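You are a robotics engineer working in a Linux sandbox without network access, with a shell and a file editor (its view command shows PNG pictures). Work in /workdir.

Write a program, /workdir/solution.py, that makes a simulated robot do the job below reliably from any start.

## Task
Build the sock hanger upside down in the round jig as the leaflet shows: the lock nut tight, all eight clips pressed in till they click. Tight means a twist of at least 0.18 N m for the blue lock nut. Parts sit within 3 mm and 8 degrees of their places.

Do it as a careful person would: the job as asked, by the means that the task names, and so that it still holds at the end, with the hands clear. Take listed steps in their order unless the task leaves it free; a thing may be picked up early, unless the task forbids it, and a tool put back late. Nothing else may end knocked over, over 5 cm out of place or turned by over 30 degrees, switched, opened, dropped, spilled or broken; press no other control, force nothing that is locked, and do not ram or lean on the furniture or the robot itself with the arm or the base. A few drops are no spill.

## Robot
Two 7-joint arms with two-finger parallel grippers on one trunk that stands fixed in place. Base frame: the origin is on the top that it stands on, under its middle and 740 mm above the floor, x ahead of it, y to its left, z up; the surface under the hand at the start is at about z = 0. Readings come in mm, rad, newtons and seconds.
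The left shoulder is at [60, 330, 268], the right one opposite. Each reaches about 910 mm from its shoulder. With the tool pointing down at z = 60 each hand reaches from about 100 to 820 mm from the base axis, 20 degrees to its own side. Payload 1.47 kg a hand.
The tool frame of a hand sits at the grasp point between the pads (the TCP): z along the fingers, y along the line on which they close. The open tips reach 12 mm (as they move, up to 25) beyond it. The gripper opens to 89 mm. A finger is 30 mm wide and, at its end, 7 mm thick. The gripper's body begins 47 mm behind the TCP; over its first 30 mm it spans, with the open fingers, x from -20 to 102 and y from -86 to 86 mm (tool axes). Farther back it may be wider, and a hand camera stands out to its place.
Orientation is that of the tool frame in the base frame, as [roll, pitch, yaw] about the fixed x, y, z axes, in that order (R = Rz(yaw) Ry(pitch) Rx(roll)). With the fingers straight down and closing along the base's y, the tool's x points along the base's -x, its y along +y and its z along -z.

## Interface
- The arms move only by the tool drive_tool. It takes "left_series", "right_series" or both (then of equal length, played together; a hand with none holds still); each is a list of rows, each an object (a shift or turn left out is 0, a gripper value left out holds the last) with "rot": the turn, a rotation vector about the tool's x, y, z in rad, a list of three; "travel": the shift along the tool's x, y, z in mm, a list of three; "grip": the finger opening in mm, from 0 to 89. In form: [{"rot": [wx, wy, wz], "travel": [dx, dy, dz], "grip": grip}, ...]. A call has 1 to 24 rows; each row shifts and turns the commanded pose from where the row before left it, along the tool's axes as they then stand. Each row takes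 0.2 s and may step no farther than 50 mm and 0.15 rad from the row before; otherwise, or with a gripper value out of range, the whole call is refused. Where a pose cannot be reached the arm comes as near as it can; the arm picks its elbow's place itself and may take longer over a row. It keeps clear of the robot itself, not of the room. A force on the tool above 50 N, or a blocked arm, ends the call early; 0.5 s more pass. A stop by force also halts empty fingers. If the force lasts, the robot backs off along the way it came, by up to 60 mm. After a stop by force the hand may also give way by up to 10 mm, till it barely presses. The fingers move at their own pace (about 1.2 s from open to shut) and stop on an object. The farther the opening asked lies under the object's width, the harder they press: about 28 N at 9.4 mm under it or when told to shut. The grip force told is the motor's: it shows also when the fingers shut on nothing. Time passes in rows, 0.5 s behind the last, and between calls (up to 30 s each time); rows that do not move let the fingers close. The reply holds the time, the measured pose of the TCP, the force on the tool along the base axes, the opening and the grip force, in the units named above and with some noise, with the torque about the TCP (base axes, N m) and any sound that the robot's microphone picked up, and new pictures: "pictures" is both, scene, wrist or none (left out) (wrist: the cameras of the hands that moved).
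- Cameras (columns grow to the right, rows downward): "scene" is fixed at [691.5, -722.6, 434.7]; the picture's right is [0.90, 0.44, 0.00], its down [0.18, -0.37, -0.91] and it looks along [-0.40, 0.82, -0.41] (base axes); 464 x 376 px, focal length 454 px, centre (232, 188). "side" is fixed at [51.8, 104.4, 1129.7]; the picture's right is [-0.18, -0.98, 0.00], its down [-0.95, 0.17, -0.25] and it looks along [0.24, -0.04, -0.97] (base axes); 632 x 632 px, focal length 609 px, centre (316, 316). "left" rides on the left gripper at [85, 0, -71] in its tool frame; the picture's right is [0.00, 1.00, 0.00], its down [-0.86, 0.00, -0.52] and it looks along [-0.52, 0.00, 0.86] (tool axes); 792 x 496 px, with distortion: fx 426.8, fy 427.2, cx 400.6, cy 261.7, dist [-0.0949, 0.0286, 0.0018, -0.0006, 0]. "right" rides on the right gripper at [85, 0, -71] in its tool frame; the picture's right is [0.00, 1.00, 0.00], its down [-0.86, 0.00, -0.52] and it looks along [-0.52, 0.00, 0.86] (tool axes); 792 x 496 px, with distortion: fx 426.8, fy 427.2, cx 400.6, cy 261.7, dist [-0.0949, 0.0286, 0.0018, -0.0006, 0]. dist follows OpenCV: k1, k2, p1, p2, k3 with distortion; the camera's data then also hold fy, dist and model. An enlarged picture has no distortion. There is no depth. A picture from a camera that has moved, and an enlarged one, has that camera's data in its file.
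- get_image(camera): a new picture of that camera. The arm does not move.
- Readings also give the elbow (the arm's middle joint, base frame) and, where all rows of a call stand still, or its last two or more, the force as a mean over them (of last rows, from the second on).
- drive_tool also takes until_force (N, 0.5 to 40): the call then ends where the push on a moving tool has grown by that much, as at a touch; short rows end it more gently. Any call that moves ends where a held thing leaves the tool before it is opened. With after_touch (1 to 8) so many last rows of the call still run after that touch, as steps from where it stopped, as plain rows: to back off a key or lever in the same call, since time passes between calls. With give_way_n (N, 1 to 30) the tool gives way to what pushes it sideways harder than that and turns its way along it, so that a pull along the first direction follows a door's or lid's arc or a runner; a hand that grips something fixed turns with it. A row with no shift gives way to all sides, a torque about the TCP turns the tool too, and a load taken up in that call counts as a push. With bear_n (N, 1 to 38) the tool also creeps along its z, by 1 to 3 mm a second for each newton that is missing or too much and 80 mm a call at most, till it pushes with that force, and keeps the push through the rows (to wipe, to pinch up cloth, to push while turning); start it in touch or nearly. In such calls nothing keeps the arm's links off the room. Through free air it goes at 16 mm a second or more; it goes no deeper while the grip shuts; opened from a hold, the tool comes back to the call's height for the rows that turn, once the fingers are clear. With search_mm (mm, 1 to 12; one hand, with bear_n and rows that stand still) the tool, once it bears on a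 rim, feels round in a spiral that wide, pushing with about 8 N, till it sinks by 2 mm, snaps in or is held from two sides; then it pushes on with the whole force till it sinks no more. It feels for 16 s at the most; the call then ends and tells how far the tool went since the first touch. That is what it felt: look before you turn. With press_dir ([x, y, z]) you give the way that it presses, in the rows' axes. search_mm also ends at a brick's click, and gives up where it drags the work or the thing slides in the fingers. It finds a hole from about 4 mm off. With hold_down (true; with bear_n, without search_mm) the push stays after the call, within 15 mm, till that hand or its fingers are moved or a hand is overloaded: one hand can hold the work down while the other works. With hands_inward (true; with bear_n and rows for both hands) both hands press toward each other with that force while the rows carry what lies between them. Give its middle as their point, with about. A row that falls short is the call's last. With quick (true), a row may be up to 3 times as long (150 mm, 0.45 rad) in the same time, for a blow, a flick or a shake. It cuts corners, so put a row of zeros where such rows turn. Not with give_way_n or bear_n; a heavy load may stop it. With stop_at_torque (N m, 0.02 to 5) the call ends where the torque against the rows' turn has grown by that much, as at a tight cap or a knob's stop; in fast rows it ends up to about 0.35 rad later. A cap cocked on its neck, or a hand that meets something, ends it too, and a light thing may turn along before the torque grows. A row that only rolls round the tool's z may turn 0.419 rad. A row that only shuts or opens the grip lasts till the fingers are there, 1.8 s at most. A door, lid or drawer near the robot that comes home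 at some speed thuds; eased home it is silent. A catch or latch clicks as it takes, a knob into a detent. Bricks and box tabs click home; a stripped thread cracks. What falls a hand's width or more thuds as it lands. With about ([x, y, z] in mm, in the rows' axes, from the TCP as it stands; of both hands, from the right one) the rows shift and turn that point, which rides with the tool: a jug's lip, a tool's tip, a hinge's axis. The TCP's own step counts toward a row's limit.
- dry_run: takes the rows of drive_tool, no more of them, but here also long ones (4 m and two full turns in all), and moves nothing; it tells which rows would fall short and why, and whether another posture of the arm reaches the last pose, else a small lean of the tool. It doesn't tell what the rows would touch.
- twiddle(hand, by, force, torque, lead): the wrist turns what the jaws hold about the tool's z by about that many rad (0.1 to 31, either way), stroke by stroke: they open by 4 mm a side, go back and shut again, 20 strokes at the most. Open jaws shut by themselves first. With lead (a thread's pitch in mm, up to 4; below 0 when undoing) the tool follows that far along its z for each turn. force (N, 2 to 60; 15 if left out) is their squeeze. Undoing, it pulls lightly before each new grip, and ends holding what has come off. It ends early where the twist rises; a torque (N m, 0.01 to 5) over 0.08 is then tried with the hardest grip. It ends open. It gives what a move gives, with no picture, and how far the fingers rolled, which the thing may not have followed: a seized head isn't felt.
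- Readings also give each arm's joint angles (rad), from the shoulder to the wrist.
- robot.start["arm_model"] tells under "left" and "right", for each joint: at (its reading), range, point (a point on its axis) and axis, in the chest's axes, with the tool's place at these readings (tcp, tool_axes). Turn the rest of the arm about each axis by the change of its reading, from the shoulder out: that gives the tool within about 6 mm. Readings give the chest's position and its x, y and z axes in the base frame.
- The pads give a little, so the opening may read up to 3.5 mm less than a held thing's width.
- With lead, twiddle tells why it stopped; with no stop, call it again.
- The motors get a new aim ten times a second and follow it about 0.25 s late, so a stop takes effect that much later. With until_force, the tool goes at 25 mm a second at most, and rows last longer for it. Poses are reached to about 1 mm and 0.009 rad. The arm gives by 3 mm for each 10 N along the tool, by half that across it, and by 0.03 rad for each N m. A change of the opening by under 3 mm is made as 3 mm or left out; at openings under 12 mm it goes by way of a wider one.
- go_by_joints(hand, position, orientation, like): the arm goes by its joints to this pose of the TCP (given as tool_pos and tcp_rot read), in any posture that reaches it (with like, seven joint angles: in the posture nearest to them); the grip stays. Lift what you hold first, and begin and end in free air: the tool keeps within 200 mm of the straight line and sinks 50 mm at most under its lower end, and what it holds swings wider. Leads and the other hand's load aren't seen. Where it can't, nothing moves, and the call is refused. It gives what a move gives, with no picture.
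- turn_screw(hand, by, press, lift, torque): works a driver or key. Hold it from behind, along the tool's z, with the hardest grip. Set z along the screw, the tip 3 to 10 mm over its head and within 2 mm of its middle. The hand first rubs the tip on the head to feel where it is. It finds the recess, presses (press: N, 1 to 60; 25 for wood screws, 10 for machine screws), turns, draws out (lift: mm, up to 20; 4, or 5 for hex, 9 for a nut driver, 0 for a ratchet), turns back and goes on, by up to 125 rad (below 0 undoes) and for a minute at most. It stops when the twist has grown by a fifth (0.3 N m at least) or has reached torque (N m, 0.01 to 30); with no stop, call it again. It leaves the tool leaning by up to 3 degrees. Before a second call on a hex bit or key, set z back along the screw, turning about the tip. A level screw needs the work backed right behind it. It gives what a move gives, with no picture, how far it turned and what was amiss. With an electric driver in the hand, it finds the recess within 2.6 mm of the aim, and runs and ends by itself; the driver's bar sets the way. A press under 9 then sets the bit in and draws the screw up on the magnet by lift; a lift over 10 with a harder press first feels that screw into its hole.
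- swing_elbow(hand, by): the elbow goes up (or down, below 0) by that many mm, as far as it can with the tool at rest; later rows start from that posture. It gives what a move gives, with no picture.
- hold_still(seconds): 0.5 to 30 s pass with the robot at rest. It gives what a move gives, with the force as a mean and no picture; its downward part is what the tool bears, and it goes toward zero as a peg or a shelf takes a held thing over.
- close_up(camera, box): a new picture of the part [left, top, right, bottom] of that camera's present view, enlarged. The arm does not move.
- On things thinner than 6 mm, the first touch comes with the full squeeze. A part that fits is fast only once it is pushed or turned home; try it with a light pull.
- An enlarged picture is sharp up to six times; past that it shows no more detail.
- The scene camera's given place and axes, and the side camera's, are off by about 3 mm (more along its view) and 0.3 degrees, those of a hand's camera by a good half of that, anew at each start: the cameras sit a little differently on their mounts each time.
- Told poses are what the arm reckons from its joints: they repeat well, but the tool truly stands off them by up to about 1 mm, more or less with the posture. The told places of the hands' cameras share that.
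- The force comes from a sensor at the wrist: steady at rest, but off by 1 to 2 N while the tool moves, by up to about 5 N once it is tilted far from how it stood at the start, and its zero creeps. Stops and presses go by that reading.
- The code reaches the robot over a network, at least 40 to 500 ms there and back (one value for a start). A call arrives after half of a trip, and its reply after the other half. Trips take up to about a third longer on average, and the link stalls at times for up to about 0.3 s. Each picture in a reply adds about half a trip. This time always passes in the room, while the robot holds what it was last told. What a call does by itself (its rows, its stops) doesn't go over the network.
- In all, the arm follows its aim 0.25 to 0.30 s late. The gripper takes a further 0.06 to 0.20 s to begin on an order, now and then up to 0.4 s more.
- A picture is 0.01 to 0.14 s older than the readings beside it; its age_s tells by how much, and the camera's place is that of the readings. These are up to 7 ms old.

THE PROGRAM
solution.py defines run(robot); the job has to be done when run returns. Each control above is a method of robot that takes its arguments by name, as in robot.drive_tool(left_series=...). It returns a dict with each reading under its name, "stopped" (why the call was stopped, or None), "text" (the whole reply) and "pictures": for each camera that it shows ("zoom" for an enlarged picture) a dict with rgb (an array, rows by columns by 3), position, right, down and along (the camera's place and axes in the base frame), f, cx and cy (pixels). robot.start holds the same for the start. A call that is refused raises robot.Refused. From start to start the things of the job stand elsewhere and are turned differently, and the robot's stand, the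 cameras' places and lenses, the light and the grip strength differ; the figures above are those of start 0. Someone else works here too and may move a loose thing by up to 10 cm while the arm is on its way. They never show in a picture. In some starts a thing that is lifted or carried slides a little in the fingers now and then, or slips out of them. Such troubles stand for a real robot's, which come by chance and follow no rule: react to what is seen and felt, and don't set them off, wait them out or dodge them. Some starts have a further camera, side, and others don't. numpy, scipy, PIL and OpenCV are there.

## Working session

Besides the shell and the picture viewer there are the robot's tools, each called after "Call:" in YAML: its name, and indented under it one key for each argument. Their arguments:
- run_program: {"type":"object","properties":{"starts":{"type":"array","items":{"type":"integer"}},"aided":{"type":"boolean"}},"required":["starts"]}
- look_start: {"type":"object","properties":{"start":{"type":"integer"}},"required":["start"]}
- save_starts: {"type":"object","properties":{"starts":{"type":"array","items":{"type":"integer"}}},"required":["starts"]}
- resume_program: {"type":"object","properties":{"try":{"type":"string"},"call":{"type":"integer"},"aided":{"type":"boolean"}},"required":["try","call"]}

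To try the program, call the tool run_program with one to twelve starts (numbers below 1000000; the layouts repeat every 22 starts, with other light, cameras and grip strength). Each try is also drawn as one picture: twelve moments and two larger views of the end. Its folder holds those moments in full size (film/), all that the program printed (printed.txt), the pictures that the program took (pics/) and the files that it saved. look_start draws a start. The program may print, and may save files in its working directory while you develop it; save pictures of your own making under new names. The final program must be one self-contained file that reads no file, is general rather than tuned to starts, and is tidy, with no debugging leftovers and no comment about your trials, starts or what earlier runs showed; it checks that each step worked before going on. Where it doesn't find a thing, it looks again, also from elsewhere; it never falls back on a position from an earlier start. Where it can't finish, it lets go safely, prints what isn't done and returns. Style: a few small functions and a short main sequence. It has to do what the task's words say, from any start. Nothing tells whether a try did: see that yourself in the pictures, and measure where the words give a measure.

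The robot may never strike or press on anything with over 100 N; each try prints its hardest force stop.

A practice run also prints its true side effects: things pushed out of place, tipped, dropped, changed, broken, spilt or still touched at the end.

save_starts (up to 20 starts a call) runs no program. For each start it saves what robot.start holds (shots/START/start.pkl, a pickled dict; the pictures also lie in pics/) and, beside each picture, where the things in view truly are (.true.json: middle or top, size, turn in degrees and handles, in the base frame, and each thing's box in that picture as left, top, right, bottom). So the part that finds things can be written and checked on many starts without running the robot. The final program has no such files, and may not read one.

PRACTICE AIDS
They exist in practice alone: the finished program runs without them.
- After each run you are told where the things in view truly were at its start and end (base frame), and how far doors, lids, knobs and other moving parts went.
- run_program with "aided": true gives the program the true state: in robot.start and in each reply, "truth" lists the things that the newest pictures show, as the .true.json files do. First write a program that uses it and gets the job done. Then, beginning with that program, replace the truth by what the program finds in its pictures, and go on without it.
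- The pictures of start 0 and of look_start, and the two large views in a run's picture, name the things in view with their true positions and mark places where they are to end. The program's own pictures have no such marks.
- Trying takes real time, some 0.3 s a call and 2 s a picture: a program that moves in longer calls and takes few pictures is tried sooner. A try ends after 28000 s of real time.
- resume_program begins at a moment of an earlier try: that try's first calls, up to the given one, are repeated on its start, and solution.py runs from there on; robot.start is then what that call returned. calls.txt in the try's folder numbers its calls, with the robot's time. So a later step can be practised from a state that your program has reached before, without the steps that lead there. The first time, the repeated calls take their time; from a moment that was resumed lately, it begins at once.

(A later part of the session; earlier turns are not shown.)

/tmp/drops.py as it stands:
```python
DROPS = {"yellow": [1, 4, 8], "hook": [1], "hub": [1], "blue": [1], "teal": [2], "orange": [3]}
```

```bash
cd /workdir && cat dev/p7_job.py
```

```text
# ---------------------------------------------------------------- the job

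HUB_SEAT, NUT_SEAT, THREAD_TOP, FLANGE = 62.0, 80.0, 89.0, 4.0
PITCH, STROKE, TWIST = 1.5, 2.0, 0.26
SETBACKS = 40
LEAD = PITCH * STROKE / (2 * np.pi)


def fit_hook(bench, kind):
    seat = fetch(bench, kind, [level((0, 0, JIG_TOP), yaw) for yaw in BOTH_WAYS])
    insert(bench, lambda: seat)
    release(bench, seat)


def fit_hub(bench, kind):
    """Sets the hub on the hook's square, and slides both to the middle of the slot."""
    hook, = of_kind(bench.built, HOOKS)
    seat = fetch(bench, kind, [level((0, 0, HUB_SEAT), yaw) for yaw in QUARTERS])
    insert(bench, lambda: level((*hook.pose[:2, 3], HUB_SEAT), yaw_of(seat) + wrap(yaw_of(hook.pose), np.pi / 2) / 2), [hook])
    hand = bench.hand
    hand.move(raised(hand.jig @ seat, 0.5) @ inv(hand.load.held), step=1)
    hook.pose[:2, 3] = 0
    release(bench, seat)


def arm_seat(spoke, hub=np.eye(4)):
    """An arm's seat, from its pin on the hub through its fork on the jig."""
    outward = spoke * np.pi / 4
    pin = hub[:3, 3] + PIN_CIRCLE * unit(outward + wrap(yaw_of(hub), np.pi / 2))
    fork = (PIN_CIRCLE + arm_length(spoke_colour(spoke)) - 19) * unit(outward)
    return level((*pin[:2], REST_TOP), bearing(fork - pin))


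def spoke_of(pose):
    return round(bearing(pose[:3, 3]) / (np.pi / 4)) % 8


def fit_arm(bench, kind):
    hub, = of_kind(bench.built, HUBS)
    free = {spoke for spoke in range(8) if spoke_colour(spoke) == kind.colour} - {spoke_of(arm.pose) for arm in of_kind(bench.built, kind)}
    spoke = spoke_of(fetch(bench, kind, [arm_seat(spoke, hub.pose) for spoke in free]))
    insert(bench, lambda: arm_seat(spoke, hub.pose), [hub])
    release(bench, arm_seat(spoke, hub.pose))


def fit_nut(bench, kind):
    """Sets the nut on the top of the thread."""
    hub, = of_kind(bench.built, HUBS)
    seat = fetch(bench, kind, [level((0, 0, NUT_SEAT), yaw) for yaw in TWELFTHS])
    insert(bench, lambda: level((*hub.pose[:2, 3], NUT_SEAT), yaw_of(seat)))
    release(bench, level((*hub.pose[:2, 3], THREAD_TOP), yaw_of(seat)), fast=True)


def check_arms(bench, nut):
    """Looks whether an arm has jumped off its pin or out of its fork as the thread caught."""
    (hub,), arms = of_kind(bench.built, HUBS), of_kind(bench.built, *ARM_KINDS.values())
    views = bench.views_round(apply(bench.hand.jig, (0, 0, NUT_SEAT)))
    if len(views) < 2:
        raise Trouble("the arms could not be looked over")
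    bench.measure(views, [nut])
    hub.pose[:2, 3] = nut.pose[:2, 3]
    for arm in arms:
        arm.pose = seat = arm_seat(spoke_of(arm.pose), hub.pose)
        score, = bench.measure(views, [arm], slack=FREE)[1]
        ends = [(0, 0, 4), (arm_length(arm.kind.colour), 0, 4)]
        stray, arm.pose = norm(apply(arm.pose, ends) - apply(seat, ends), axis=1).max(), seat
        log("ARM", spoke_of(seat), score, stray)
        if score < 0.38 or stray > 3.3:
            bench.unseat(arm)


def over_nut(hand, height):
    """The tool pose, its tips at a height over the nut's seat, whose fingers centre the nut along the slot."""
    poses = [hand.jig @ tool_down((0, 0, NUT_SEAT + height + tip_reach(29)), heading) for heading in (np.pi / 2, -np.pi / 2)]
    return min(poses, key=lambda pose: abs(hand.twist(pose)))


def grip_nut(bench, nut, roll=0.0):
    """Takes hold of the nut on its thread, with the wrist rolled by an angle."""
    hand = bench.hand
    goal = over_nut(hand, max(nut.pose[2, 3] - NUT_SEAT, 0) + FLANGE + 2) @ pose_of(turn=(0, 0, roll))
    if norm((hand.pose - goal)[:3, 3]) > 10:
        hand.grip(48)
        bench.go(raised(goal, 20))
    hand.move(goal, step=4, until_force=8)
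    hand.grip(0)


def tighten(bench, nut):
    """Runs the nut down, centring it at each stroke, till it takes the twist; tells whether it is tight and down."""
    hand = bench.hand
    while nut.pose[2, 3] > NUT_SEAT - 5:
        grip_nut(bench, nut)
        nut.pose[2, 3] -= LEAD
        if "rose to the torque" in hand.call("twiddle", hand=hand.side, by=STROKE, lead=PITCH, torque=TWIST)["text"]:
            hand.move(raised(over_nut(hand, 0), (hand.pose - over_nut(hand, 0))[2, 3]), step=3)
            hand.move(over_nut(hand, FLANGE - 5), step=1, until_force=3)
            gap = (hand.pose - over_nut(hand, FLANGE))[2, 3] + tip_reach(29) - tip_reach(hand.width)
            log("flange", gap, nut.pose[2, 3])
            hand.move(raised(hand.pose, 3), step=3)
            return gap < 1.6
    return False


def take_off(bench, nut):
    """Rolls the nut back past the top of its thread and lifts it off."""
    hand, roll = bench.hand, 0.6 * STROKE
    while nut.pose[2, 3] < THREAD_TOP + LEAD / 2:
        hand.grip(48)
        grip_nut(bench, nut, roll)
        hand.move(raised(hand.pose, LEAD) @ pose_of(turn=(0, 0, -2 * roll)))
        nut.pose[2, 3] += LEAD
    bench.built.remove(nut)
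    hand.load = Load(NUTS, NUTS.grasps[0], inv(NUTS.grasps[0].tool))
    hand.move(raised(hand.pose, 20), step=2)


def lock(bench, nut):
    """Tightens the nut if all arms are in their seats. If they aren't, or it doesn't run down, it comes off again."""
    hand = bench.use(NUTS.side)
    check_arms(bench, nut)
    if next_kind(bench) is not CLIPS or not tighten(bench, nut):
        take_off(bench, nut)
        raise Trouble("the lock nut had to come off again")
    bench.locked, nut.pose[2, 3] = True, NUT_SEAT
    hand.grip(48)
    hand.move(backed(hand.pose, 45), step=10)


def socket_of(arm):
    return arm.pose @ pose_of((arm_length(arm.kind.colour), 0, 15))


def place_of(part):
    """Where the leaflet wants the nut or a clip, turned as it is."""
    spoke = spoke_of(part.pose)
    radius = PIN_CIRCLE + arm_length(spoke_colour(spoke)) if part.kind is CLIPS else 0
    return level(radius * unit(spoke * np.pi / 4) + (0, 0, part.pose[2, 3]), yaw_of(part.pose))


def press(hand):
    """Presses the held clip, ever harder, till it clicks; tells whether it did."""
    for force in (12, 18, 24, 30, 34, 38):
        if "snap" not in hand.heard:
            hand.bear(force, give_way_n=1.5)
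    hand.ease()
    return "snap" in hand.heard


def fit_clip(bench, kind):
    """Fits a clip in a free socket. One that has fallen over is first stood in a socket, to be taken from above."""
    taken = {spoke_of(clip.pose) for clip in of_kind(bench.built, kind)}
    arms = {spoke_of(arm.pose): arm for arm in of_kind(bench.built, *ARM_KINDS.values()) if spoke_of(arm.pose) not in taken}
    lying = not queue(bench, kind)[0].upright
    seat = fetch(bench, kind, [socket_of(arm) @ level((0, 0, 0), yaw) for arm in arms.values() for yaw in (TWELFTHS if lying else BOTH_WAYS)])
    hand, arm = bench.hand, arms[spoke_of(seat)]
    hand.heard = ""
    insert(bench, lambda: level(socket_of(arm)[:3, 3], yaw_of(seat)), [arm])
    seat = level(socket_of(arm)[:3, 3], yaw_of(seat))
    if not ("snap" in hand.heard if lying else press(hand)):
        bench.lost.append((kind, apply(hand.jig, seat[:3, 3])))
        let_go(hand)
        raise Trouble("the clip stands in its socket but has not clicked")
    seat = place_of(Part(kind, seat))
    hand.move(shifted(hand.pose, (hand.jig @ seat - hand.pose @ hand.load.held)[:3, 3] * (1, 1, 0)), step=1)
    release(bench, seat, fast=True)


STEPS = {HOOKS: fit_hook, HUBS: fit_hub, ARM_KINDS["teal"]: fit_arm, ARM_KINDS["orange"]: fit_arm, NUTS: fit_nut, CLIPS: fit_clip}


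def unfitted(bench, kind):
    return kind.count - len(of_kind(bench.built, kind))


def next_kind(bench):
    """The kind that the leaflet asks for next, or None.

    The arms make one step. Strays come first, from the top; then the outer ones, which make room for the inner.
    """
    kind, arms = next((kind for kind in KINDS if unfitted(bench, kind)), None), of_kind(bench.loose, *ARM_KINDS.values())
    if kind in ARM_KINDS.values() and arms:
        shoulder = bench.hands[kind.side].shoulder
        return max(arms, key=lambda arm: (not arm.cornered, arm.stray * arm.middle[2], norm(arm.middle - shoulder))).kind
    return kind


def advance(bench):
    """Puts right what the last step left, and takes the next one."""
    if bench.hand and bench.hand.load:
        lay_down(bench)
    if of_kind(bench.built, NUTS) and not bench.locked:
        return lock(bench, *of_kind(bench.built, NUTS))
    bench.recover()
    bench.use(next_kind(bench).side)
    kind = next_kind(bench)
    STEPS[kind](bench, kind)


def build(bench, refusal):
    """Takes step after step till all is fitted, and tries again where one doesn't work."""
    for _ in range(SETBACKS):
        try:
            while next_kind(bench):
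                advance(bench)
            return
        except (Trouble, refusal) as trouble:
            print(f"Trying again: {trouble}.")
    raise DeadEnd("too many steps did not work")


def offsets(bench):
    """How far the nut and the clips, which hold the arms' two ends, are seen from their places."""
    parts = of_kind(bench.built, NUTS) + of_kind(bench.built, CLIPS)
    for part in parts:
        part.pose = place_of(part)
    scores = bench.measure(bench.views_round(apply(bench.hand.jig, (0, 0, 85)), 280), parts)[1]
    log("FINAL", [(round(s, 2), *(p.pose - place_of(p))[:2, 3].round(1).tolist()) for p, s in zip(parts, scores)])
    return [norm((part.pose - place_of(part))[:2, 3]) if score > 0.45 else np.inf for part, score in zip(parts, scores)]


def finish(bench):
    """Looks the work over, and centres it by its nut if it has drifted; tells what is amiss."""
    hand = bench.use("right")
    nut, *clips = offsets(bench)
    for _ in range(2):
        if 1.1 < nut < np.inf:
            grip_nut(bench, *of_kind(bench.built, NUTS))
            hand.grip(48)
            hand.move(backed(hand.pose, 45), step=10)
            nut, *clips = offsets(bench)
    return ["the lock nut is out of place"] * int(nut > 3) + ["a clip or its arm is out of place" for clip in clips if clip > 3]


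def leave(bench, refusal):
    """Lets go of what is in hand and takes the hands away."""
    for hand in sorted(bench.hands.values(), key=lambda hand: hand is not bench.hand):
        try:
            if hand.load:
                lay_down(bench)
        except (Trouble, DeadEnd, refusal):
            hand.load = None
            hand.grip(89)
        try:
            hand.park()
        except (Trouble, refusal) as trouble:
            print(f"The {hand.side} hand could not be parked: {trouble}.")


def run(robot):
    bench = Bench(robot)
    try:
        build(bench, robot.Refused)
        faults = finish(bench)
    except (Trouble, DeadEnd, robot.Refused) as trouble:
        faults = [str(trouble)] + [f"{unfitted(bench, kind)} x {kind.name} not fitted" for kind in KINDS if unfitted(bench, kind)]
        faults += [] if bench.locked else ["the lock nut is not tight"]
    leave(bench, robot.Refused)
    print("Not done: " + "; ".join(faults) + "." if faults else "The sock hanger is built.")
```

```bash
cd /workdir && sed -n 160,192p dev/p6_bench.py; cat dev/p2_shapes.py; cat dev/dbg.py dev/drops.py dev/build.sh dev/res.sh dev/ev2.sh
```

```text
        if score > 0.45:
            self.loose.append(Part(kind, pose, stray=True))
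        return score > 0.45

    def scour(self, kind, centre, radius):
        """Searches place after place within a radius of a centre, the nearest first; tells whether it found a part."""
        places = [centre, self.jig[:3, 3], *lattice((150, 340, 530), range(-570, 571, 190), [0]).reshape(-1, 3)]
        for distance, point in sorted(((norm((point - centre)[:2]), point) for point in places), key=lambda place: place[0]):
            if distance < radius:
                self.use(kind.side if point[1] * self.hands[kind.side].sign > -200 else "left" if point[1] > 0 else "right")
                if self.search(kind, point):
                    return True
        return False

    def recover(self):
        """Seeks the lost parts round where they last were."""
        while self.lost:
            self.scour(*self.lost.pop(), 260)

    def find(self, kind):
        """Makes sure that a loose part of a kind is known."""
        if not of_kind(self.loose, kind):
            self.survey([kind])
        if not of_kind(self.loose, kind) and not self.scour(kind, self.hands[kind.side].shoulder + (300, 0, 0), np.inf):
            raise DeadEnd(f"no {kind.name} was found")

    def inspect(self, part, view):
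        """Measures a waiting part from close by; False if it isn't where it was."""
        kind, middle = part.kind, level(part.middle)
        covers = [thing for thing in self.things(part) if thing[0] is not kind.holder]
        turns = {CLIPS: np.arange(-3, 5) * np.pi / 8, HOOKS: [0]}.get(kind, BOTH_WAYS)
        fits = [fit([view], kind.waiting, middle @ level((0, 0, 0), turn) @ inv(middle) @ part.pose, covers=covers) for turn in turns]
        pose, score = max(fits, key=lambda f: f[1] - 0.02 * abs(wrap(yaw_of(f[0]) - yaw_of(part.pose))))


# ---------------------------------------------------------------- shapes of the things

JIG_TOP, JIG_RADIUS, REST_TOP, PIN_CIRCLE, TRAY_TOP = 58.0, 144.0, 72.0, 21.5, 16.0
WRIST_LENGTH = 247.0


class Solid:
    """A convex piece. Its colour names the contrast that its outline is found by."""

    def __init__(self, vertices, colour=None):
        self.vertices, self.colour = np.asarray(vertices, float), colour
        self.faces = np.unique(ConvexHull(self.vertices).equations.round(4), axis=0)

    def hides(self, eye, points, grow, reach=1.0):
        """Which sight lines pass through it, grown by grow, up to reach times the way to their point."""
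        outside = self.faces[:, :3] @ eye + self.faces[:, 3] - grow
        rate = (points - eye) @ self.faces[:, :3].T + 1e-9
        crossing = -outside / rate
        return np.where(rate < 0, crossing, 0).max(1) < np.where(rate > 0, crossing, 99).min(1).clip(max=reach)

    def shell(self, pitch=4.0):
        """Points on and just under its surface."""
        low, high = self.vertices.min(0), self.vertices.max(0)
        grid = lattice(*[np.linspace(a, b, int((b - a) / pitch) + 2) for a, b in zip(low, high)]).reshape(-1, 3)
        depth = -(grid @ self.faces[:, :3].T + self.faces[:, 3]).max(1)
        return np.vstack([self.vertices, grid[(depth > -0.01) & (depth < 0.8 * pitch)]])


class Shape:
    """Solids, and rims on upper faces: (anticlockwise corners, contrast of the inside)."""

    def __init__(self, solids, rims=(), folds=1):
        self.solids, self.rims, self.folds = solids, rims, folds
        self.vertices = np.vstack([s.vertices for s in solids])
        self.middle = (self.vertices.min(0) + self.vertices.max(0)) / 2
        self.radius = norm(self.vertices - self.middle, axis=1).max()
        self.centres = np.array([s.vertices.mean(0) for s in solids])
        self.radii = np.array([norm(s.vertices - c, axis=1).max() for s, c in zip(solids, self.centres)])

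    def in_line(self, eye, points):
        """The numbers of the solids that may stand in line with the eye and one of the points."""
        rays, toward = points - eye, self.centres - eye
        along = toward @ (rays / norm(rays, axis=1, keepdims=True)).T
        return np.flatnonzero(((toward ** 2).sum(1)[:, None] - along.clip(0) ** 2 < (self.radii[:, None] + 1) ** 2).any(1))

    @cached_property
    def cloud(self):
        return np.vstack([s.shell() for s in self.solids])


def circle(radius, z, centre=(0, 0, 0), count=32):
    return np.array([radius * unit(a) for a in np.linspace(0, 2 * np.pi, count + 1)]) + (*centre[:2], z)


def oblong(x0, x1, half, z, y=0.0):
    return np.array([(x0, y + half, z), (x0, y - half, z), (x1, y - half, z), (x1, y + half, z), (x0, y + half, z)])


def turned(profile, colour, centre=(0, 0, 0), count=32):
    return Solid(np.vstack([circle(r, z, centre, count)[1:] for r, z in profile]), colour)


def block(x0, x1, half, z0, z1, colour=None, y=0.0, yaw=0.0):
    corners = np.vstack([oblong(x0, x1, half, z, y)[1:] for z in (z0, z1)])
    return Solid(apply(level((0, 0, 0), yaw), corners), colour)


def spoke_colour(spoke):
    return "orange" if spoke % 2 else "teal"


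def arm_length(colour):
    return 106.0 if colour == "teal" else 70.0


def make_jig():
    solids = [turned([(JIG_RADIUS, 44), (JIG_RADIUS, JIG_TOP)], None, count=48), block(-50, 50, 35, 0, 44)]
    rims = [(oblong(-24.3, 24.3, 4.6, JIG_TOP), "dark")]
    for spoke in range(8):
        colour, yaw = spoke_colour(spoke), spoke * np.pi / 4
        end = PIN_CIRCLE + arm_length(colour)
        solids.append(block(end - 25, end + 8, 9, JIG_TOP, REST_TOP, yaw=yaw))
        solids += [block(end - 25, end - 13, 2.3, REST_TOP, REST_TOP + 5.5, y=y, yaw=yaw) for y in (-6.9, 6.9)]
        stripe = np.roll(oblong(35, end - 27, 3, JIG_TOP)[:4], 1, axis=0)
        rims.append((apply(level((0, 0, 0), yaw), stripe), colour))
    jig = Shape(solids, rims, folds=2)
    keep_off = [circle(JIG_RADIUS + 2, z, count=400) for z in (43, 50, JIG_TOP)]
    jig.cloud = np.vstack([jig.cloud] + keep_off)
    return jig


def make_hook():
    """The whole hook, and the head that shows while it hangs in a slot."""
    post = [block(-5.9, 5.9, 5.9, 3.8, 13, "pale"), turned([(5.1, 13), (5.1, 36), (4.2, 38)], "pale", count=16)]
    bend = [(17 * np.cos(a), 0, 17 * np.sin(a) - 31.5) for a in np.radians(np.linspace(141, 365, 9))]
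    spine = np.array([(0, 0, 0), (0, 0, -10.7), *bend])
    rings = [apply(pose_of(point, (0, np.arctan2(along[0], along[2]), 0)), circle(4, 0, count=12)[1:])
             for point, along in zip(spine, np.gradient(spine, axis=0))]
    loop, flange = [Solid(np.vstack(pair), "pale") for pair in zip(rings, rings[1:])], [(13, 0), (13, 3.8)]
    return (Shape([turned(flange, "pale")] + post + loop, [(circle(4.2, 38), "any")]),
            Shape([turned(flange, None)] + post, [(circle(13, 3.8), "pale")], folds=2))


def make_stand(head):
    rims = head.rims + [(oblong(-24.3, 24.3, 4.6, 0), "dark"), (oblong(-36, 36, 22, 0), "wood")]
    return Shape(head.solids + [block(-36, 36, 22, -JIG_TOP, 0)], rims, folds=2)


def make_hub():
    pins = [turned([(2.75, 10), (2.75, 15.3), (1.75, 17)], spoke_colour(k), PIN_CIRCLE * unit(k * np.pi / 4), 12)
            for k in range(8)]
    return Shape([turned([(29.4, 0), (29.4, 10)], "any", count=48)] + pins, [(oblong(-6.35, 6.35, 6.35, 10), "any")], 4)


def make_arm(colour):
    end = (arm_length(colour), 0, 0)
    solids = [turned([(7.3, 0), (7.3, 8)], colour), turned([(8.8, 0), (8.8, 15)], colour, end),
              block(6, 17, 4, 0, 8, colour), block(15.5, end[0] - 7.5, 3.9, 0, 11.7, colour)]
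    return Shape(solids, [(circle(3.25, 8), "dark"), (circle(5.35, 15, end), "dark"), (circle(8.8, 15, end), "light")])


def make_clip():
    def jaws(*profile):
        return Solid(np.vstack([oblong(-x, x, 5.9, z)[1:] for x, z in profile]), "yellow")
    return Shape([turned([(2.7, -10), (3.9, -8.2), (3.9, 0)], "yellow", count=16), turned([(7.3, 0), (7.3, 2.4)], "yellow"),
                  jaws((7.2, 2.4), (5.9, 17)), jaws((5.9, 17), (5.9, 31), (3.0, 40))], folds=2)


JIG, HUB, CLIP = make_jig(), make_hub(), make_clip()
HOOK, HOOK_HEAD = make_hook()
STAND = make_stand(HOOK_HEAD)
ARMS = {colour: make_arm(colour) for colour in ("teal", "orange")}
NUT = Shape([turned([(27.3, 0), (27.3, 4)], "blue", count=48), turned([(14.4, 4), (14.4, 21)], "blue")],
            [(circle(14.1, 21), "light")], folds=36)
STAND_BLOCK = Shape([STAND.solids[-1], block(-40, 40, 35, -JIG_TOP, 3.5 - JIG_TOP)])
TRAY_CELL = Shape([turned([(34, -TRAY_TOP), (34, 0)], None, count=12)])
COLUMN = Shape([turned([(64, 0), (64, 12)], None), turned([(48, 12), (48, 330)], None)])
LEAFLET = Shape([Solid(np.vstack([oblong(-8, 190, 222, 0), oblong(182, 190, 222, 230)]))])


def tip_reach(opening):
    """How far the finger tips stand out beyond the TCP."""
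    return np.interp(opening, (0, 15, 30, 45, 60, 75, 89), (24.8, 25.1, 24.8, 23.4, 21.0, 17.2, 12.0))


def gripper_boxes(opening):
    """Lower and upper corners, in the tool frame, of body, camera, cable box, wrist, fingers and knuckles."""
    tip, gap = tip_reach(opening), opening / 2
    boxes = [((-22, -58, -150), (22, 58, -47)), ((20, -22, -105), (102, 22, -47)), ((-75, -30, -170), (40, 30, -85)),
             ((-90, -90, -300), (90, 90, -190))]
    for x, out, back, front in ((15, 7, 50, 0), (9, 14, 50, 9), (19, 35, 75, 48)):
        boxes += [((-x, gap, tip - back), (x, gap + out, tip - front)), ((-x, -gap - out, tip - back), (x, -gap, tip - front))]
    return np.array(boxes, float)


def gripper_corners(opening):
    return np.array([corner for low, high in gripper_boxes(opening) for corner in product(*zip(low, high))])


def finger_shape(opening):
    return Shape([block(a[0], b[0], (b[1] - a[1]) / 2, a[2], b[2], y=(a[1] + b[1]) / 2) for a, b in gripper_boxes(opening)[4:]])


# ================================================================ development only
import pickle, sys, traceback, time, random
np.set_printoptions(precision=2, suppress=True, linewidth=200)
_print = print
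def print(*a): (log if "Trying" in str(a[0]) else _print)(*a)
_log = open("log.txt", "w"); _n = [0, 0]; _drop = {}; _rng = random.Random(1)
def log(*a):
    _print(*[round(float(x), 2) if isinstance(x, (float, np.floating)) else x for x in a], file=_log, flush=True)
def six(p): return "[%.2f %.2f %.2f | %.2f %.2f %.2f]" % (*p[:3, 3], *np.degrees(turn_of(p)))
_names = {id(v): k for k, v in list(globals().items()) if isinstance(v, Shape)}; _names.update({id(v): k for k, v in ARMS.items()})
_call = Hand.call
def call(self, control, **a):
    try: _call(self, control, **a)
    except Trouble: _n[1] += 1; log("  DROP call", _n[1], self.state["time_s"], self.read("tool_pos"), self.state["text"].split("chest axes")[-1][52:].replace("\n", " ")); raise
    r = self.state; _n[1] += 1
    rows = a.get(self.side + "_series", []); extra = {k: v for k, v in a.items() if "series" not in k and k not in ("press_dir", "hand")}
    snd = [l for l in r["text"].split("\n") if not l.startswith(("left", "right", "chest", "time_s", "head")) and l.strip()]
    if r["stopped"] or snd or set(extra) - {"pictures"} or any(x.get("grip")==0 for x in rows):
        log("  .", self.side[0], r["time_s"], control[:5], len(rows), extra, self.read("tool_pos"), "F", self.read("ft_force"), "T", self.read("torque"), "w", self.width, "J3 %.1f" % self.read("joint angles")[2], " ".join(snd).replace("the force on the tool changed by as much as was asked; the commanded pose now lies on the row's line, as far along as the tool got","TOUCH")[:600])
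    return r
Hand.call = call
_look = Hand.look
def look(self):
    v = _look(self); _n[0] += 1; v.name = "v%03d" % _n[0]
    p = dict(v.lens); p.update(error=self.camera_error, gains=self.gains, tool=self.pose, width=self.width, jig=self.jig)
    p["rgb"] = cv2.imencode(".png", p["rgb"][:, :, ::-1])[1]; pickle.dump(p, open(v.name + ".pkl", "wb"))
    log("look", v.name, self.side, self.state["time_s"], self.read("tool_pos"), "hd %.0f" % np.degrees(heading_of(self.pose)), "J", self.read("joint angles").round(1))
    return v
Hand.look = look
_fit = fit
def fit(views, shape, guess, *a, **k):
    p, s = _fit(views, shape, guess, *a, **k); who = sys._getframe(1).f_code.co_name
    if who not in ("spot", "spot_jig", "calibrate", "spot_fallen", "best_with"):
        cov = a[1] if len(a) > 1 else k.get("covers", ())
        m = match(views[0], shape, p, cov, .8); g = np.full(len(m[0]), 9.); g[m[3]] = abs(misfit(views[0], p, m))
        pickle.dump((_names.get(id(shape)), p, views[0].project(apply(p, m[0])), g, guess), open(views[0].name + ".fit", "ab"))
        log("   fit", who, _names.get(id(shape)), "%.2f n%d" % (s, len(g)), "d", six(inv(guess) @ p))
    return p, s
def traced(cls, name, after):
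    f = getattr(cls, name) if cls else globals()[name]
    def g(*a, **k):
        t = time.process_time(); r = f(*a, **k); traced.t = time.process_time() - t; after(r, *a, **k); return r
    setattr(cls, name, g) if cls else globals().__setitem__(name, g)
def _fallen(r, views, shape, colour, stances, centre, known, hints):
    pickle.dump(([v.name for v in views], _names[id(shape)], centre, [(_names[id(s)], p) for s, p in known], r), open(views[0].name + ".search", "wb"))
    log("SEARCH", views[0].name, len(views), _names[id(shape)], centre, "score", r[1], "" if r[0] is None else "at %s tilt %.0f" % (apply(r[0], shape.middle), np.degrees(tilt_of(r[0]))), "cpu", traced.t)
traced(None, "spot_fallen", _fallen)
traced(None, "spot_leaflet", lambda r, v, j: log("leaflet", None if r is None else six(r), traced.t))
traced(None, "calibrate", lambda r, h, *a: log("calib", h.side, six(h.jig), h.camera_error[:3], h.camera_error[3:] * 1000))
traced(Bench, "survey", lambda r, b, k: log("survey", [(p.kind.name, *p.middle[:2].round().tolist(), round(np.degrees(yaw_of(p.pose)))) for p in b.loose if p.kind in k]))
traced(None, "release", lambda r, b, *a, **k: log("BUILT", b.built[-1].kind.name, six(b.built[-1].pose)))
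traced(None, "plan", lambda r, b, p, s=(): log("plan", p.kind.name, p.middle.round(), len(s), r and "lean %.0f -> %s" % (np.degrees(lean_of(p.pose @ r[0].tool)), "table" if r[1] is None else "%.0f" % np.degrees(lean_of(r[1] @ r[0].tool))), "cpu", traced.t))
traced(None, "line_up", lambda r, b, *a: log("   over", (b.hand.pose @ b.hand.load.held - r)[:3, 3], np.degrees(turn_of(inv(r) @ b.hand.pose @ b.hand.load.held))))
traced(None, "lay_down", lambda r, b: log("LAID", b.lost[-1][1], "lean %.0f" % np.degrees(lean_of(b.hand.pose))))
_shapes = {k: v for k, v in list(globals().items()) if isinstance(v, Shape)}; _shapes.update(ARMS)
def _snap(b):
    P = lambda ps: [(KINDS.index(p.kind), p.pose.tolist(), p.stray) for p in ps]; L = lambda x: None if x is None else np.asarray(x).tolist()
    ld = b.hand and b.hand.load
    return dict(hands={s: [L(x) for x in (h.gains, h.camera_error, h.mount, h.shoulder, h.jig)] for s, h in b.hands.items()},
        fixtures=[(_names[id(s)], L(p)) for s, p in b.fixtures], loose=P(b.loose), built=P(b.built), lost=[(KINDS.index(k), L(p)) for k, p in b.lost],
        hand=b.hand and b.hand.side, jig=L(b.jig), locked=b.locked,
        load=ld and (KINDS.index(ld.kind), L(ld.grasp.tool), float(ld.grasp.width), float(ld.grasp.opening), L(ld.held)))
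_advance = advance
def advance(b):
    open("snap%04d.txt" % _n[1], "w").write(repr(_snap(b))); log("ADVANCE", _n[1], len(b.built))
    return _advance(b)
_binit = Bench.__init__
def binit(b, robot):
    if not SNAP: return _binit(b, robot)
    A = lambda x: None if x is None else np.array(x, float); P = lambda ps: [Part(KINDS[k], A(p), s) for k, p, s in ps]
    b.vacant, b.failed, b.hands, b.loose, b.built, b.lost = [], [], {}, P(SNAP["loose"]), P(SNAP["built"]), [(KINDS[k], A(p)) for k, p in SNAP["lost"]]
    st = robot.start if "left_tool_pos" in robot.start else robot.hold_still(seconds=0.5)
    for s, v in SNAP["hands"].items():
        h = b.hands[s] = Hand.__new__(Hand); h.robot, h.side, h.lost, h.state, h.sign = robot, s, b.lost, st, 1 if s == "left" else -1
        h.gains, h.camera_error, h.mount, h.shoulder, h.jig = map(A, v); h.berth = tool_down((330, 450 * h.sign, 280), 0); h.aim, h.load, h.heard = h.pose, None, ""
        h.tall = np.vstack([apply(A(p), LEAFLET.cloud[::5]) for n, p in SNAP["fixtures"] if n == "LEAFLET"] + [np.zeros((0, 3))])
    b.fixtures = [(_shapes[n], A(p)) for n, p in SNAP["fixtures"]]; b.hand, b.jig, b.locked = b.hands.get(SNAP["hand"]), A(SNAP["jig"]), SNAP["locked"]
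    if SNAP["load"]:
        k, t, w, o, held = SNAP["load"]; b.hand.load = Load(KINDS[k], Grasp(A(t), w, o, 0), A(held))
    _n[1] = CALL; PRELUDE(b)
Bench.__init__ = binit
SNAP, CALL = None, 0
def PRELUDE(b): pass
def _reaches(r, h, g, *a):
    _n[1] += 1
    if not r: log("   reaches", r, g[:3, 3], "twist %.2f lean %.0f wrist %.0f" % (h.twist(g), np.degrees(lean_of(g)), norm(h.wrist(g)[:2])))
traced(Hand, "reaches", _reaches)
_init = Trouble.__init__
def init(self, *a): _init(self, *a); log("TROUBLE", *a)
Trouble.__init__ = init
_travel = Hand.travel
def travel(self, goal, clear):
    if self.load and sys._getframe(2).f_code.co_name == "insert":
        k = self.load.kind.colour if self.load.kind.colour != "pale" else self.load.kind.name; _drop[k] = _drop.get(k, 0) + 1
        if _drop[k] in DROPS.get(k, ()):
            h = self.height_over(clear, goal); self.move(raised(self.pose, max(h - self.pose[2, 3], 0)))
            w = self.way(self.pose, raised(goal, max(h - goal[2, 3], 0)), 20, True); t = _rng.uniform(0.02, TMAX)
            if t > 1: _travel(self, goal, clear)
            else: self.move(w[int(t * (len(w) - 1))], 40, True)
            log("TEST DROP", k, t); load, self.load = self.load, None
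            self.grip(self.width + 8); self.load = load; self.grip(0)
    return _travel(self, goal, clear)
Hand.travel = travel
_run = run
def run(robot):
    t = time.process_time(); _rng.seed(str(robot.start.get("left_tool_pos")))
    try: _run(robot)
    except Exception: log(traceback.format_exc()); print("EXC", traceback.format_exc()[-250:])
    log("cpu", time.process_time() - t)
DROPS, TMAX = {}, 0.5
SETBACKS = 70
_ad3 = advance
def advance(b):
    if not DROPS:
        DROPS.update(yellow=[1, 3, 6, 9], teal=[_rng.randint(1, 4)], orange=[_rng.randint(1, 4)])
        DROPS[_rng.choice(["hook", "hook", "hub", "blue"])] = [1]; log("DROPS", DROPS)
    if b.hand and b.hand.state["time_s"] > 3300: raise DeadEnd("test time is over")
    _ad3(b)
_s3 = Bench.search
def search(b, *a):
    if b.hand.state["time_s"] > 3400: raise DeadEnd("test time is over")
    return _s3(b, *a)
Bench.search = search
cd /workdir; cat dev/p[1-7]_*.py $@ > solution.py; python3 -c "import solution" ; rm -f log.txt; rm -rf __pycache__
# res.sh run call [extra.py] : build for a resume from a snapshot
cd /workdir; (echo -n "CALL = $2; SNAP = "; cat runs/$1/snap$(printf %04d $2).txt; echo) > /tmp/snap.py; sh dev/build.sh dev/dbg.py /tmp/snap.py $3
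# ev2.sh run [from-pattern] : compact story
grep -E "TROUBLE|SEARCH|LAID|TEST|DROP call|^plan|BUILT|^height|limit at|FINAL|Trace|Error" /workdir/runs/$1/log.txt | python3 -c "
import sys,re
out=[];prev=None
for l in sys.stdin:
    l=re.sub(r' cpu.*','',l.strip()); l=re.sub(r'\.\d*(?=[ \]])',lambda m:m[0] if 0 else m[0][:3],l); l=re.sub(r'\s+',' ',l)
    w=l.split()
    if w[0]=='SEARCH':
        m=re.search(r'score ([\d.]+)( at \[(.*)\] tilt (\d+))?',l); s='S%s:%s'%(w[1][1:],m[1])+('@%s/%s'%(','.join(str(round(float(x))) for x in m[3].split()),m[4]) if float(m[1])>.35 else '')
    elif w[0]=='plan': s='p('+l.split('] ')[1].replace('lean ','').replace(' -> ','>').replace('table','T')+')'
    elif w[0]=='BUILT': s='B'+w[1][:2]+'\n'
    elif w[0]=='height': s='h'+w[1]
    elif w[0]=='LAID': s='L'+w[-1]
    elif w[0]=='DROP': s='DROP#'+w[2]
    elif w[0]=='TEST': s='test'
    elif w[0]=='TROUBLE': s='' if 'straight' in l or 'slipped' in l else '!'+'_'.join(w[-4:])
    else: s=l[:150]
    out.append(s)
for line in ' '.join(filter(None,out)).split('\n'):
    line=line.strip()
    print(line[-3:] if re.fullmatch(r'(p\([^)]*\) )+h\S+ B\w+',line) else '\n'+line[:${2:-900}],end=' ')
print()"
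```

```bash
cd /workdir && cat dev/p3_vision.py
```

```text
# ---------------------------------------------------------------- seeing

CONTRASTS = {"teal": (-1, 1, 0), "orange": (0.7, 0, -0.7), "blue": (-1, 0, 1), "yellow": (-0.3, 1, -1.1),
             "pale": (-0.3, 0, 1), "wood": (1, 0, -1), "light": (0.4, 0.4, 0.4), "dark": (-0.4, -0.4, -0.4)}
ORANGE_ON_WOOD = (1, -1.1, -0.2)
HUES = {"teal": (150, 200, 0.3), "orange": (8, 33, 0.58), "blue": (205, 245, 0.35), "yellow": (40, 66, 0.62),
        "wood": (24, 52, 0.27)}


class View:
    """A picture with its camera; covers are the (shape, pose) pairs that may hide what is sought."""

    def __init__(self, picture, error=np.zeros(6), gains=1.0, offset=(0, 0, 0)):
        self.lens, self.covers = picture, []
        self.rgb = (picture["rgb"] * gains).astype(np.float32)
        axes = Rotation.from_matrix(np.array([picture[k] for k in ("right", "down", "along")]).T)
        self.told = pose_of(picture["position"] + np.array(offset), axes.as_rotvec())
        self.pose = self.told @ pose_of(error[:3], error[3:])
        self.size = np.array(self.rgb.shape[1::-1])
        self.focal = np.array([picture["f"], picture.get("fy", picture["f"])])
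        self.centre = np.array([picture["cx"], picture["cy"]]) - 0.5
        self.dist = np.array(picture.get("dist", np.zeros(5)), float)

    def project(self, points, camera=None):
        x, y, z = apply(inv(self.pose if camera is None else camera), points).T
        x, y = (x / z.clip(1)).clip(-1.6, 1.6), (y / z.clip(1)).clip(-1.6, 1.6)
        k1, k2, p1, p2, k3 = self.dist
        r = x * x + y * y
        gain = 1 + r * (k1 + r * (k2 + r * k3))
        bent = (x * gain + 2 * p1 * x * y + p2 * (r + 2 * x * x), y * gain + p1 * (r + 2 * y * y) + 2 * p2 * x * y)
        return np.stack(bent, -1) * self.focal + self.centre

    def on_level(self, pixels, z):
        flat = (np.reshape(pixels, (-1, 1, 2)) - self.centre) / self.focal
        flat = cv2.undistortPoints(flat, np.eye(3), self.dist)[:, 0]
        rays = np.c_[flat, np.ones(len(flat))] @ self.pose[:3, :3].T
        return (self.pose[:3, 3] + rays * (z - self.pose[2, 3]) / rays[:, 2:].clip(max=-0.02)).squeeze()

    def scale(self, point):
        """Pixels per mm at a point."""
        return self.focal[0] / max(apply(inv(self.pose), point)[2], 1)

    def shows(self, points, margin=4):
        pixels = self.project(points)
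        return ((pixels > margin) & (pixels < self.size - margin)).all(-1)

    def uncovered(self, points, covers):
        free = self.shows(points)
        for shape, pose in covers:
            back = inv(pose)
            eye, local = apply(back, self.pose[:3, 3]), apply(back, points)
            for number in shape.in_line(eye, local):
                free &= ~shape.solids[number].hides(eye, local, grow=0.8, reach=0.985)
        return free

    @cached_property
    def hsv(self):
        return cv2.split(cv2.cvtColor(cv2.GaussianBlur(self.rgb, (0, 0), 0.8) / 255, cv2.COLOR_RGB2HSV))

    def mask(self, colour):
        hue, saturation, value = self.hsv
        if colour == "pale":
            return (saturation < 0.25) & (value > 1.45 * np.median(value[(saturation < 0.25) & (value > 0.14)].clip(max=0.45)))
        low, high, least = HUES[colour]
        return (hue > low) & (hue < high) & (saturation > least) & (value > 0.12)


def strung(corners, pixels, spacing):
    """Points and directions along a polyline, evenly spaced in the picture."""
    way = np.r_[0, np.cumsum(norm(np.diff(pixels, axis=0), axis=1))]
    count = int(np.clip(way[-1] / spacing, 8, 90))
    at = (np.arange(count) + 0.5) / count * way[-1]
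    leg = np.clip(np.searchsorted(way, at) - 1, 0, len(corners) - 2)
    along = corners[leg + 1] - corners[leg]
    share = (at - way[leg]) / np.maximum(way[leg + 1] - way[leg], 1e-9)
    return corners[leg] + along * share[:, None], along / (norm(along, axis=1, keepdims=True) + 1e-9)


def edges(view, shape, pose, covers):
    """The visible edge points of a shape: (points, directions, contrasts), in the shape's frame."""
    eye, spacing = apply(inv(pose), view.pose[:3, 3]), max(2.5, 1.6 * view.scale(apply(pose, shape.middle)))
    lines = [(corners, colour, -1) for corners, colour in shape.rims if corners[0, 2] < eye[2]]
    for number, solid in enumerate(shape.solids):
        if solid.colour:
            pixels = view.project(apply(pose, solid.vertices)).astype(np.float32)
            hull = cv2.convexHull(pixels, clockwise=True, returnPoints=False).ravel()
            lines.append((solid.vertices[np.r_[hull, hull[0]]], solid.colour, number))
    columns = []
    for corners, colour, owner in lines:
        points, along = strung(corners, view.project(apply(pose, corners)), spacing)
        columns.append((points, along, [colour] * len(points), [owner] * len(points)))
    points, along, colours, owners = (np.concatenate(column) for column in zip(*columns))
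    free = view.uncovered(apply(pose, points), view.covers + list(covers))
    outward = np.cross(points - eye, along)
    probes = points + 0.6 * (owners >= 0)[:, None] * outward / (norm(outward, axis=1, keepdims=True) + 1e-9)
    for number in shape.in_line(eye, points):
        solid = shape.solids[number]
        alike = (owners >= 0) & (colours == solid.colour)
        free &= (owners == number) | ~solid.hides(eye, probes, -0.25, np.where(alike, 9, 1))
    return points[free], along[free], colours[free]


def match(view, shape, pose, covers, reach):
    """Seeks each edge point across its edge, within reach mm: (points, pixels, normals, found)."""
    points, along, colours = edges(view, shape, pose, covers)
    if len(points) == 0:
        return points, points[:, :2], points[:, :2], np.zeros(0, bool)
    pixels = view.project(apply(pose, points))
    tangents = view.project(apply(pose, points + 0.1 * along)) - pixels
    tangents /= norm(tangents, axis=1, keepdims=True) + 1e-9
    normals = tangents[:, ::-1] * (-1, 1)
    span = np.ceil(max(2.0, reach * view.scale(apply(pose, shape.middle))))
    steps = np.arange(-span - 3, span + 3.1, 0.5)
    grid = (pixels[:, None] + normals[:, None] * steps[:, None]).astype(np.float32)
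    profile = sum(cv2.remap(view.rgb, grid + np.float32(k * tangents[:, None]), None, cv2.INTER_LINEAR,
                            borderMode=cv2.BORDER_REPLICATE) for k in (-1, 0, 1)) / 3
    slopes = ndimage.gaussian_filter1d(profile, 1.8, axis=1, order=1) * 2
    weights = np.array([CONTRASTS.get(colour, (0, 0, 0)) for colour in colours], float)
    weights[(colours == "orange") & (profile[:, -1, 2] < 0.75 * profile[:, -1, 0])] = ORANGE_ON_WOOD
    fall = np.where((colours == "any")[:, None], norm(slopes, axis=2) / 2, -np.einsum("nsc,nc->ns", slopes, weights))
    best = np.argmax((fall * np.exp(-0.7 * (steps / span) ** 2))[:, 6:-6], axis=1) + 6
    rows = np.arange(len(points))
    for _ in range(2):
        best += np.argmax([fall[rows, best + k] for k in (-1, 0, 1)], axis=0) - 1
    before, peak, after = (fall[rows, best + k] for k in (-1, 0, 1))
    found = (peak > 2.0) & (peak >= before) & (peak >= after)
    offsets = steps[best] + 0.25 * ((before - after) / np.minimum(before - 2 * peak + after, -1e-6)).clip(-2, 2)
    return points, pixels + normals * offsets[:, None], normals, found


def misfit(view, pose, matched, camera=None):
    """Distances in mm between edge points and the edges found for them."""
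    points, pixels, normals, found = matched
    world = apply(pose, points[found])
    gaps = ((view.project(world, camera) - pixels[found]) * normals[found]).sum(1)
    return gaps / view.scale(world.mean(0)) if found.any() else gaps


def softened(gaps, limit):
    return np.sign(gaps) * limit * np.sqrt(np.log1p((gaps / limit) ** 2))


FLAT = (20, 20, 0.3, 0.002, 0.002, 1.0)
SEATED = (3, 3, 0.02, 0.001, 0.001, 0.1)
FREE = (20, 20, 20, 1.0, 1.0, 1.0)


def fit(views, shape, guess, slack=FLAT, covers=(), reach=5.0, axes=np.eye(4)):
    """The pose near a guess that fits the pictures, and the share of its edges that is seen there.

    slack tells how far it may shift along and turn about the given axes, at the shape's middle.
    """
    pivot, slack = axes.copy(), np.array(slack)
    pivot[:3, 3] = apply(guess, shape.middle)
    held = inv(pivot) @ guess

    def pose_at(change):
        return pivot @ pose_of(change[:3] * slack[:3], change[3:] * slack[3:]) @ held

    def gaps_at(change):
        return np.concatenate([misfit(view, pose_at(change), m) for view, m in zip(views, matches)])

    change = np.zeros(6)
    for span in np.r_[reach, np.geomspace(reach, 0.8, 4)]:
        matches = [match(view, shape, pose_at(change), covers, span) for view in views]
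        gaps, step = gaps_at(change), np.zeros(6)
        if len(gaps) < 8:
            return guess, 0.0
        rates = np.array([gaps_at(change + nudge) - gaps for nudge in np.eye(6) * 1e-3]) * 1e3
        for _ in range(8):
            weighted = rates / (1 + ((gaps + step @ rates) * 3 / span) ** 2)
            step = -np.linalg.solve(weighted @ rates.T + np.eye(6) / 2, weighted @ gaps + change / 2)
        change = change + step
    good = abs(gaps_at(change)) < max(0.35, 0.7 / views[0].scale(pivot[:3, 3]))
    return pose_at(change), float(good.sum() / max(sum(len(m[0]) for m in matches), 20))


def silhouette(view, shape, pose, corner, size):
    canvas = np.zeros(size[::-1], np.uint8)
    for solid in shape.solids[:-1] if shape is STAND else shape.solids:
        pixels = (view.project(apply(pose, solid.vertices)) - corner) * 8
        cv2.fillConvexPoly(canvas, cv2.convexHull(pixels.astype(np.int32)), 1, shift=3)
    return canvas.astype(np.float32)


def likeliest(view, shape, height, mask, pixel, wander):
    """The upright poses at a height, near a pixel, whose silhouettes are most like the mask."""
    middle, trials = shape.middle[2] + height, []
    centre, pixel = view.on_level(pixel, middle), np.round(pixel).astype(int)
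    half = int(shape.radius * view.scale(centre) * 1.35) + 5
    patch = cv2.getRectSubPix(mask, (2 * (half + wander) + 1,) * 2, tuple(map(float, pixel)))
    border = np.ones((2 * int(1.5 * view.scale(centre)) + 3,) * 2)
    spacing = min(7 / norm((shape.vertices - shape.middle)[:, :2], axis=1).max(), 0.4)
    for yaw in np.arange(0, 2 * np.pi / shape.folds - 0.01, spacing):
        pose = level(centre, yaw) @ pose_of(-shape.middle)
        stencil = silhouette(view, shape, pose, pixel - half, (2 * half + 1,) * 2)
        overlap = cv2.matchTemplate(patch, 1.6 * stencil - 0.6 * cv2.dilate(stencil, border), cv2.TM_CCORR)
        _, most, _, at = cv2.minMaxLoc(overlap)
        trials.append((most / max(stencil.sum(), 1), shifted(pose, view.on_level(pixel + at - wander, middle) - centre)))
    least = max(0.3, 0.75 * max(share for share, _ in trials))
    return [pose for share, pose in trials if share > least]


def spot(view, shape, colour, height, where):
    """All things of one shape that stand upright at a height, among the places that pass where: [(pose, score)]."""
    mask, things = view.mask(colour).astype(np.float32), []
    count, labels, stats, centres = cv2.connectedComponentsWithStats(mask.astype(np.uint8))
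    for label in range(1, count):
        centre = view.on_level(centres[label], shape.middle[2] + height)
        if stats[label, 4] <= 40 or not where(centre):
            continue
        blob, area = labels == label, silhouette(view, shape, pose_of(centre - shape.middle), 0, tuple(view.size)).sum()
        while 0.35 * area < blob.sum() < 6 * area:
            pixels = np.argwhere(blob)[:, ::-1]
            wander = int(np.ptp(pixels, axis=0).max() * (0.5 if len(pixels) > 1.3 * area else 0.35)) + 2
            fits = [fit([view], shape, guess, reach=4) for guess in likeliest(view, shape, height, mask, pixels.mean(0), wander)]
            pose, score = max(fits, key=lambda f: f[1], default=(None, 0))
            if score < 0.55:
                break
            things.append((pose, score))
            taken = cv2.dilate(silhouette(view, shape, pose, 0, tuple(view.size)), np.ones((5, 5))) > 0
            if not (blob & taken).any():
                break
            blob &= ~taken
    return things


def white_balance(picture):
    """Gains that make the grey of the table, the darker part of a picture, neutral."""
    rgb = cv2.blur(picture["rgb"].astype(np.float32), (5, 5)).reshape(-1, 3)
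    darker = rgb[np.argsort(rgb.max(1))[len(rgb) // 8:len(rgb) * 4 // 9]]
    return np.median(darker[:, 1:2] / darker.clip(1), axis=0) * (1.04, 1, 0.96)


def sampled(view, layer, points):
    """A picture layer's values at points in the room; 0.5 where the picture doesn't show them."""
    flat = points.reshape(-1, 3)
    columns, rows = view.project(flat).round().astype(int).clip(0, view.size - 1).T
    return np.where(view.shows(flat, 0), layer[rows, columns], 0.5).reshape(points.shape[:-1]).astype(np.float32)


def spot_jig(view):
    """The jig's pose and its score, from its round wooden top, its stripes and its slot."""
    grid = lattice(range(0, 760, 4), range(-460, 540, 4), [JIG_TOP])[:, :, 0]
    radii = 4 * np.hypot(*np.mgrid[-42:43, -42:43])
    disc = np.select([radii < JIG_RADIUS, radii < JIG_RADIUS + 22], [1.0, -1.5])
    wood = cv2.filter2D(sampled(view, view.mask("wood"), grid) - 0.5, -1, disc, borderType=cv2.BORDER_CONSTANT)
    centre = grid.reshape(-1, 3)[wood.argmax()] * (1, 1, 0)
    stripes = np.array([r * unit(k * np.pi / 2) + (0, 0, JIG_TOP) for k in range(4) for r in range(36, 100, 2)])
    guesses = [level(centre + (x, y, 0), yaw) for x in range(-12, 13, 3) for y in range(-12, 13, 3)
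               for yaw in np.radians(np.arange(0, 90, 2))]
    teal = sampled(view, view.mask("teal"), np.array([apply(guess, stripes) for guess in guesses]))
    best = guesses[teal.sum(1).argmax()]
    fits = [fit([view], JIG, best @ level((0, 0, 0), yaw), reach=4) for yaw in (0, np.pi / 2)]
    return max(fits, key=lambda f: f[1])


def spot_leaflet(view, jig):
    """The pose of the bright card that leans behind the jig, or None."""
    value = view.hsv[2]
    bright = value > cv2.threshold((value * 255).clip(0, 255).astype(np.uint8), 0, 1, cv2.THRESH_OTSU)[0] / 255
    face = lattice((6, 14, 40, 90), range(-204, 205, 34), [0]).reshape(-1, 3) @ [[0.64, 0, 0.77], [0, 1, 0], [0, 0, 0]]
    beside = lattice((6, 14, 40, 90), (-232, -220, 220, 232), [0]).reshape(-1, 3) @ [[0.64, 0, 0.77], [0, 1, 0], [0, 0, 0]]
    table = np.vstack([beside, lattice((-16, -6), range(-204, 205, 34), [0]).reshape(-1, 3)])
    guesses = [level(jig[:3, 3] + (x, y, 0), yaw) for x in range(150, 400, 7) for y in range(-200, 201, 14)
               for yaw in np.radians(range(-21, 22, 3))]
    inside, outside = (sampled(view, bright, np.array([apply(guess, points) for guess in guesses])).mean(1)
                       for points in (face, table))
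    return guesses[np.argmax(inside - outside)] if max(inside - outside) > 0.45 else None


def colour_votes(view, colour, known, points):
    """1 for the points that show a colour, -1 for those that don't, and 0 where glare or the backdrop may deceive."""
    def before(*shapes):
        return sum(silhouette(view, shape, pose, 0, tuple(view.size)) for shape, pose in known if shape in shapes) > 0
    mask = cv2.morphologyEx(view.mask(colour).astype(np.uint8), cv2.MORPH_CLOSE, np.ones((9, 9)))
    plain = (view.hsv[1] < 0.18) | before(JIG)
    return sampled(view, np.where(cv2.dilate(mask, np.ones((3, 3))), 1.0 * ~before(LEAFLET, COLUMN), -1.0 * plain), points)


def stray_colour(views, colour, grid, known, others):
    """Which points of a grid show a colour in the pictures that can see them, and belong to nothing known."""
    points = grid.reshape(-1, 3)
    votes = np.array([colour_votes(view, colour, known, points) for view in views])
    likely = np.flatnonzero((votes == 1).sum(0) >= 2)
    likely, stray = likely[others.query(points[likely], distance_upper_bound=5)[0] > 5], np.zeros(len(points), bool)
    if len(likely):
        votes = votes[:, likely] * np.array([view.uncovered(points[likely], view.covers + known) for view in views])
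        stray[likely] = ((votes == 1).sum(0) >= 2) & (votes >= 0).all(0)
    return stray.reshape(grid.shape[:-1])


def poses_in(points, shape, stances):
    """The poses, a few for each stance, in which a shape best fills a cluster of points."""
    tree, sample = KDTree(points), shape.cloud[np.linspace(0, len(shape.cloud) - 1, 120).astype(int)]
    centred, poses = pose_of(-shape.cloud.mean(0)), []

    def misfit_of(pose):
        return tree.query(apply(pose, sample))[0].clip(2).mean()
    for stance in stances:
        guesses = [level(points.mean(0) - (0, 0, 3), yaw) @ pose_of(turn=(0, pitch, 0)) @ pose_of(turn=turn_of(stance)) @ centred
                   for yaw in np.radians(range(0, 360, 8)) for pitch in np.radians((0, 14, -14, 32, -32))]
        guesses.sort(key=misfit_of)
        others = [guess for guess in guesses if norm(turn_of(inv(guesses[0]) @ guess)) > 1.2]
        for pose in guesses[:1] + others[:1]:
            for step in (6, 6, 3, 3):
                pose = min((shifted(pose, step * np.array(way)) for way in product((0, -1, 1), repeat=3)), key=misfit_of)
            poses.append(pose)
    least = min(map(misfit_of, poses))
    return [pose for pose in poses if misfit_of(pose) < least + 2]


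def spot_fallen(views, shape, colour, stances, centre, known, hints):
    """The pose and score of a thing that lies in any way near a centre or at a hinted pose, from pictures taken round it."""
    grid = lattice(range(-150, 151, 4), range(-150, 151, 4), range(2, 140, 4)) + (*centre[:2], 0)
    others = KDTree(np.vstack([apply(pose, other.cloud) for other, pose in known]))
    labels, count = ndimage.label(stray_colour(views, colour, grid, known, others), np.ones((3, 3, 3)))
    sizes, fits = np.bincount(labels.ravel(), minlength=count + 1)[1:], [(None, 0.0)]

    def best_with(guesses):
        for guess in guesses:
            pose, _ = fit(views, shape, guess, FREE, known, reach=6)
            pose, score = fit(views, shape, pose, FREE, known, reach=3)
            points = apply(pose, shape.cloud)
            if points[:, 2].min() > -2 and np.mean(others.query(points)[0] < 2) < 0.5:
                fits.append((pose, score + 0.05 * (tilt_of(pose) < 0.1)))
        return max(fits, key=lambda f: f[1])
    best_with(hints)
    for label in np.argsort(-sizes)[:5]:
        if sizes[label] > 20 and best_with([])[1] < 0.7:
            best_with(poses_in(grid[labels == label + 1], shape, stances))
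    pose, score = best_with([])
    return best_with([pose @ level((0, 0, 0), spin) for spin in TWELFTHS[1:12 // shape.folds]] if 0.2 < score < 0.7 else [])
```

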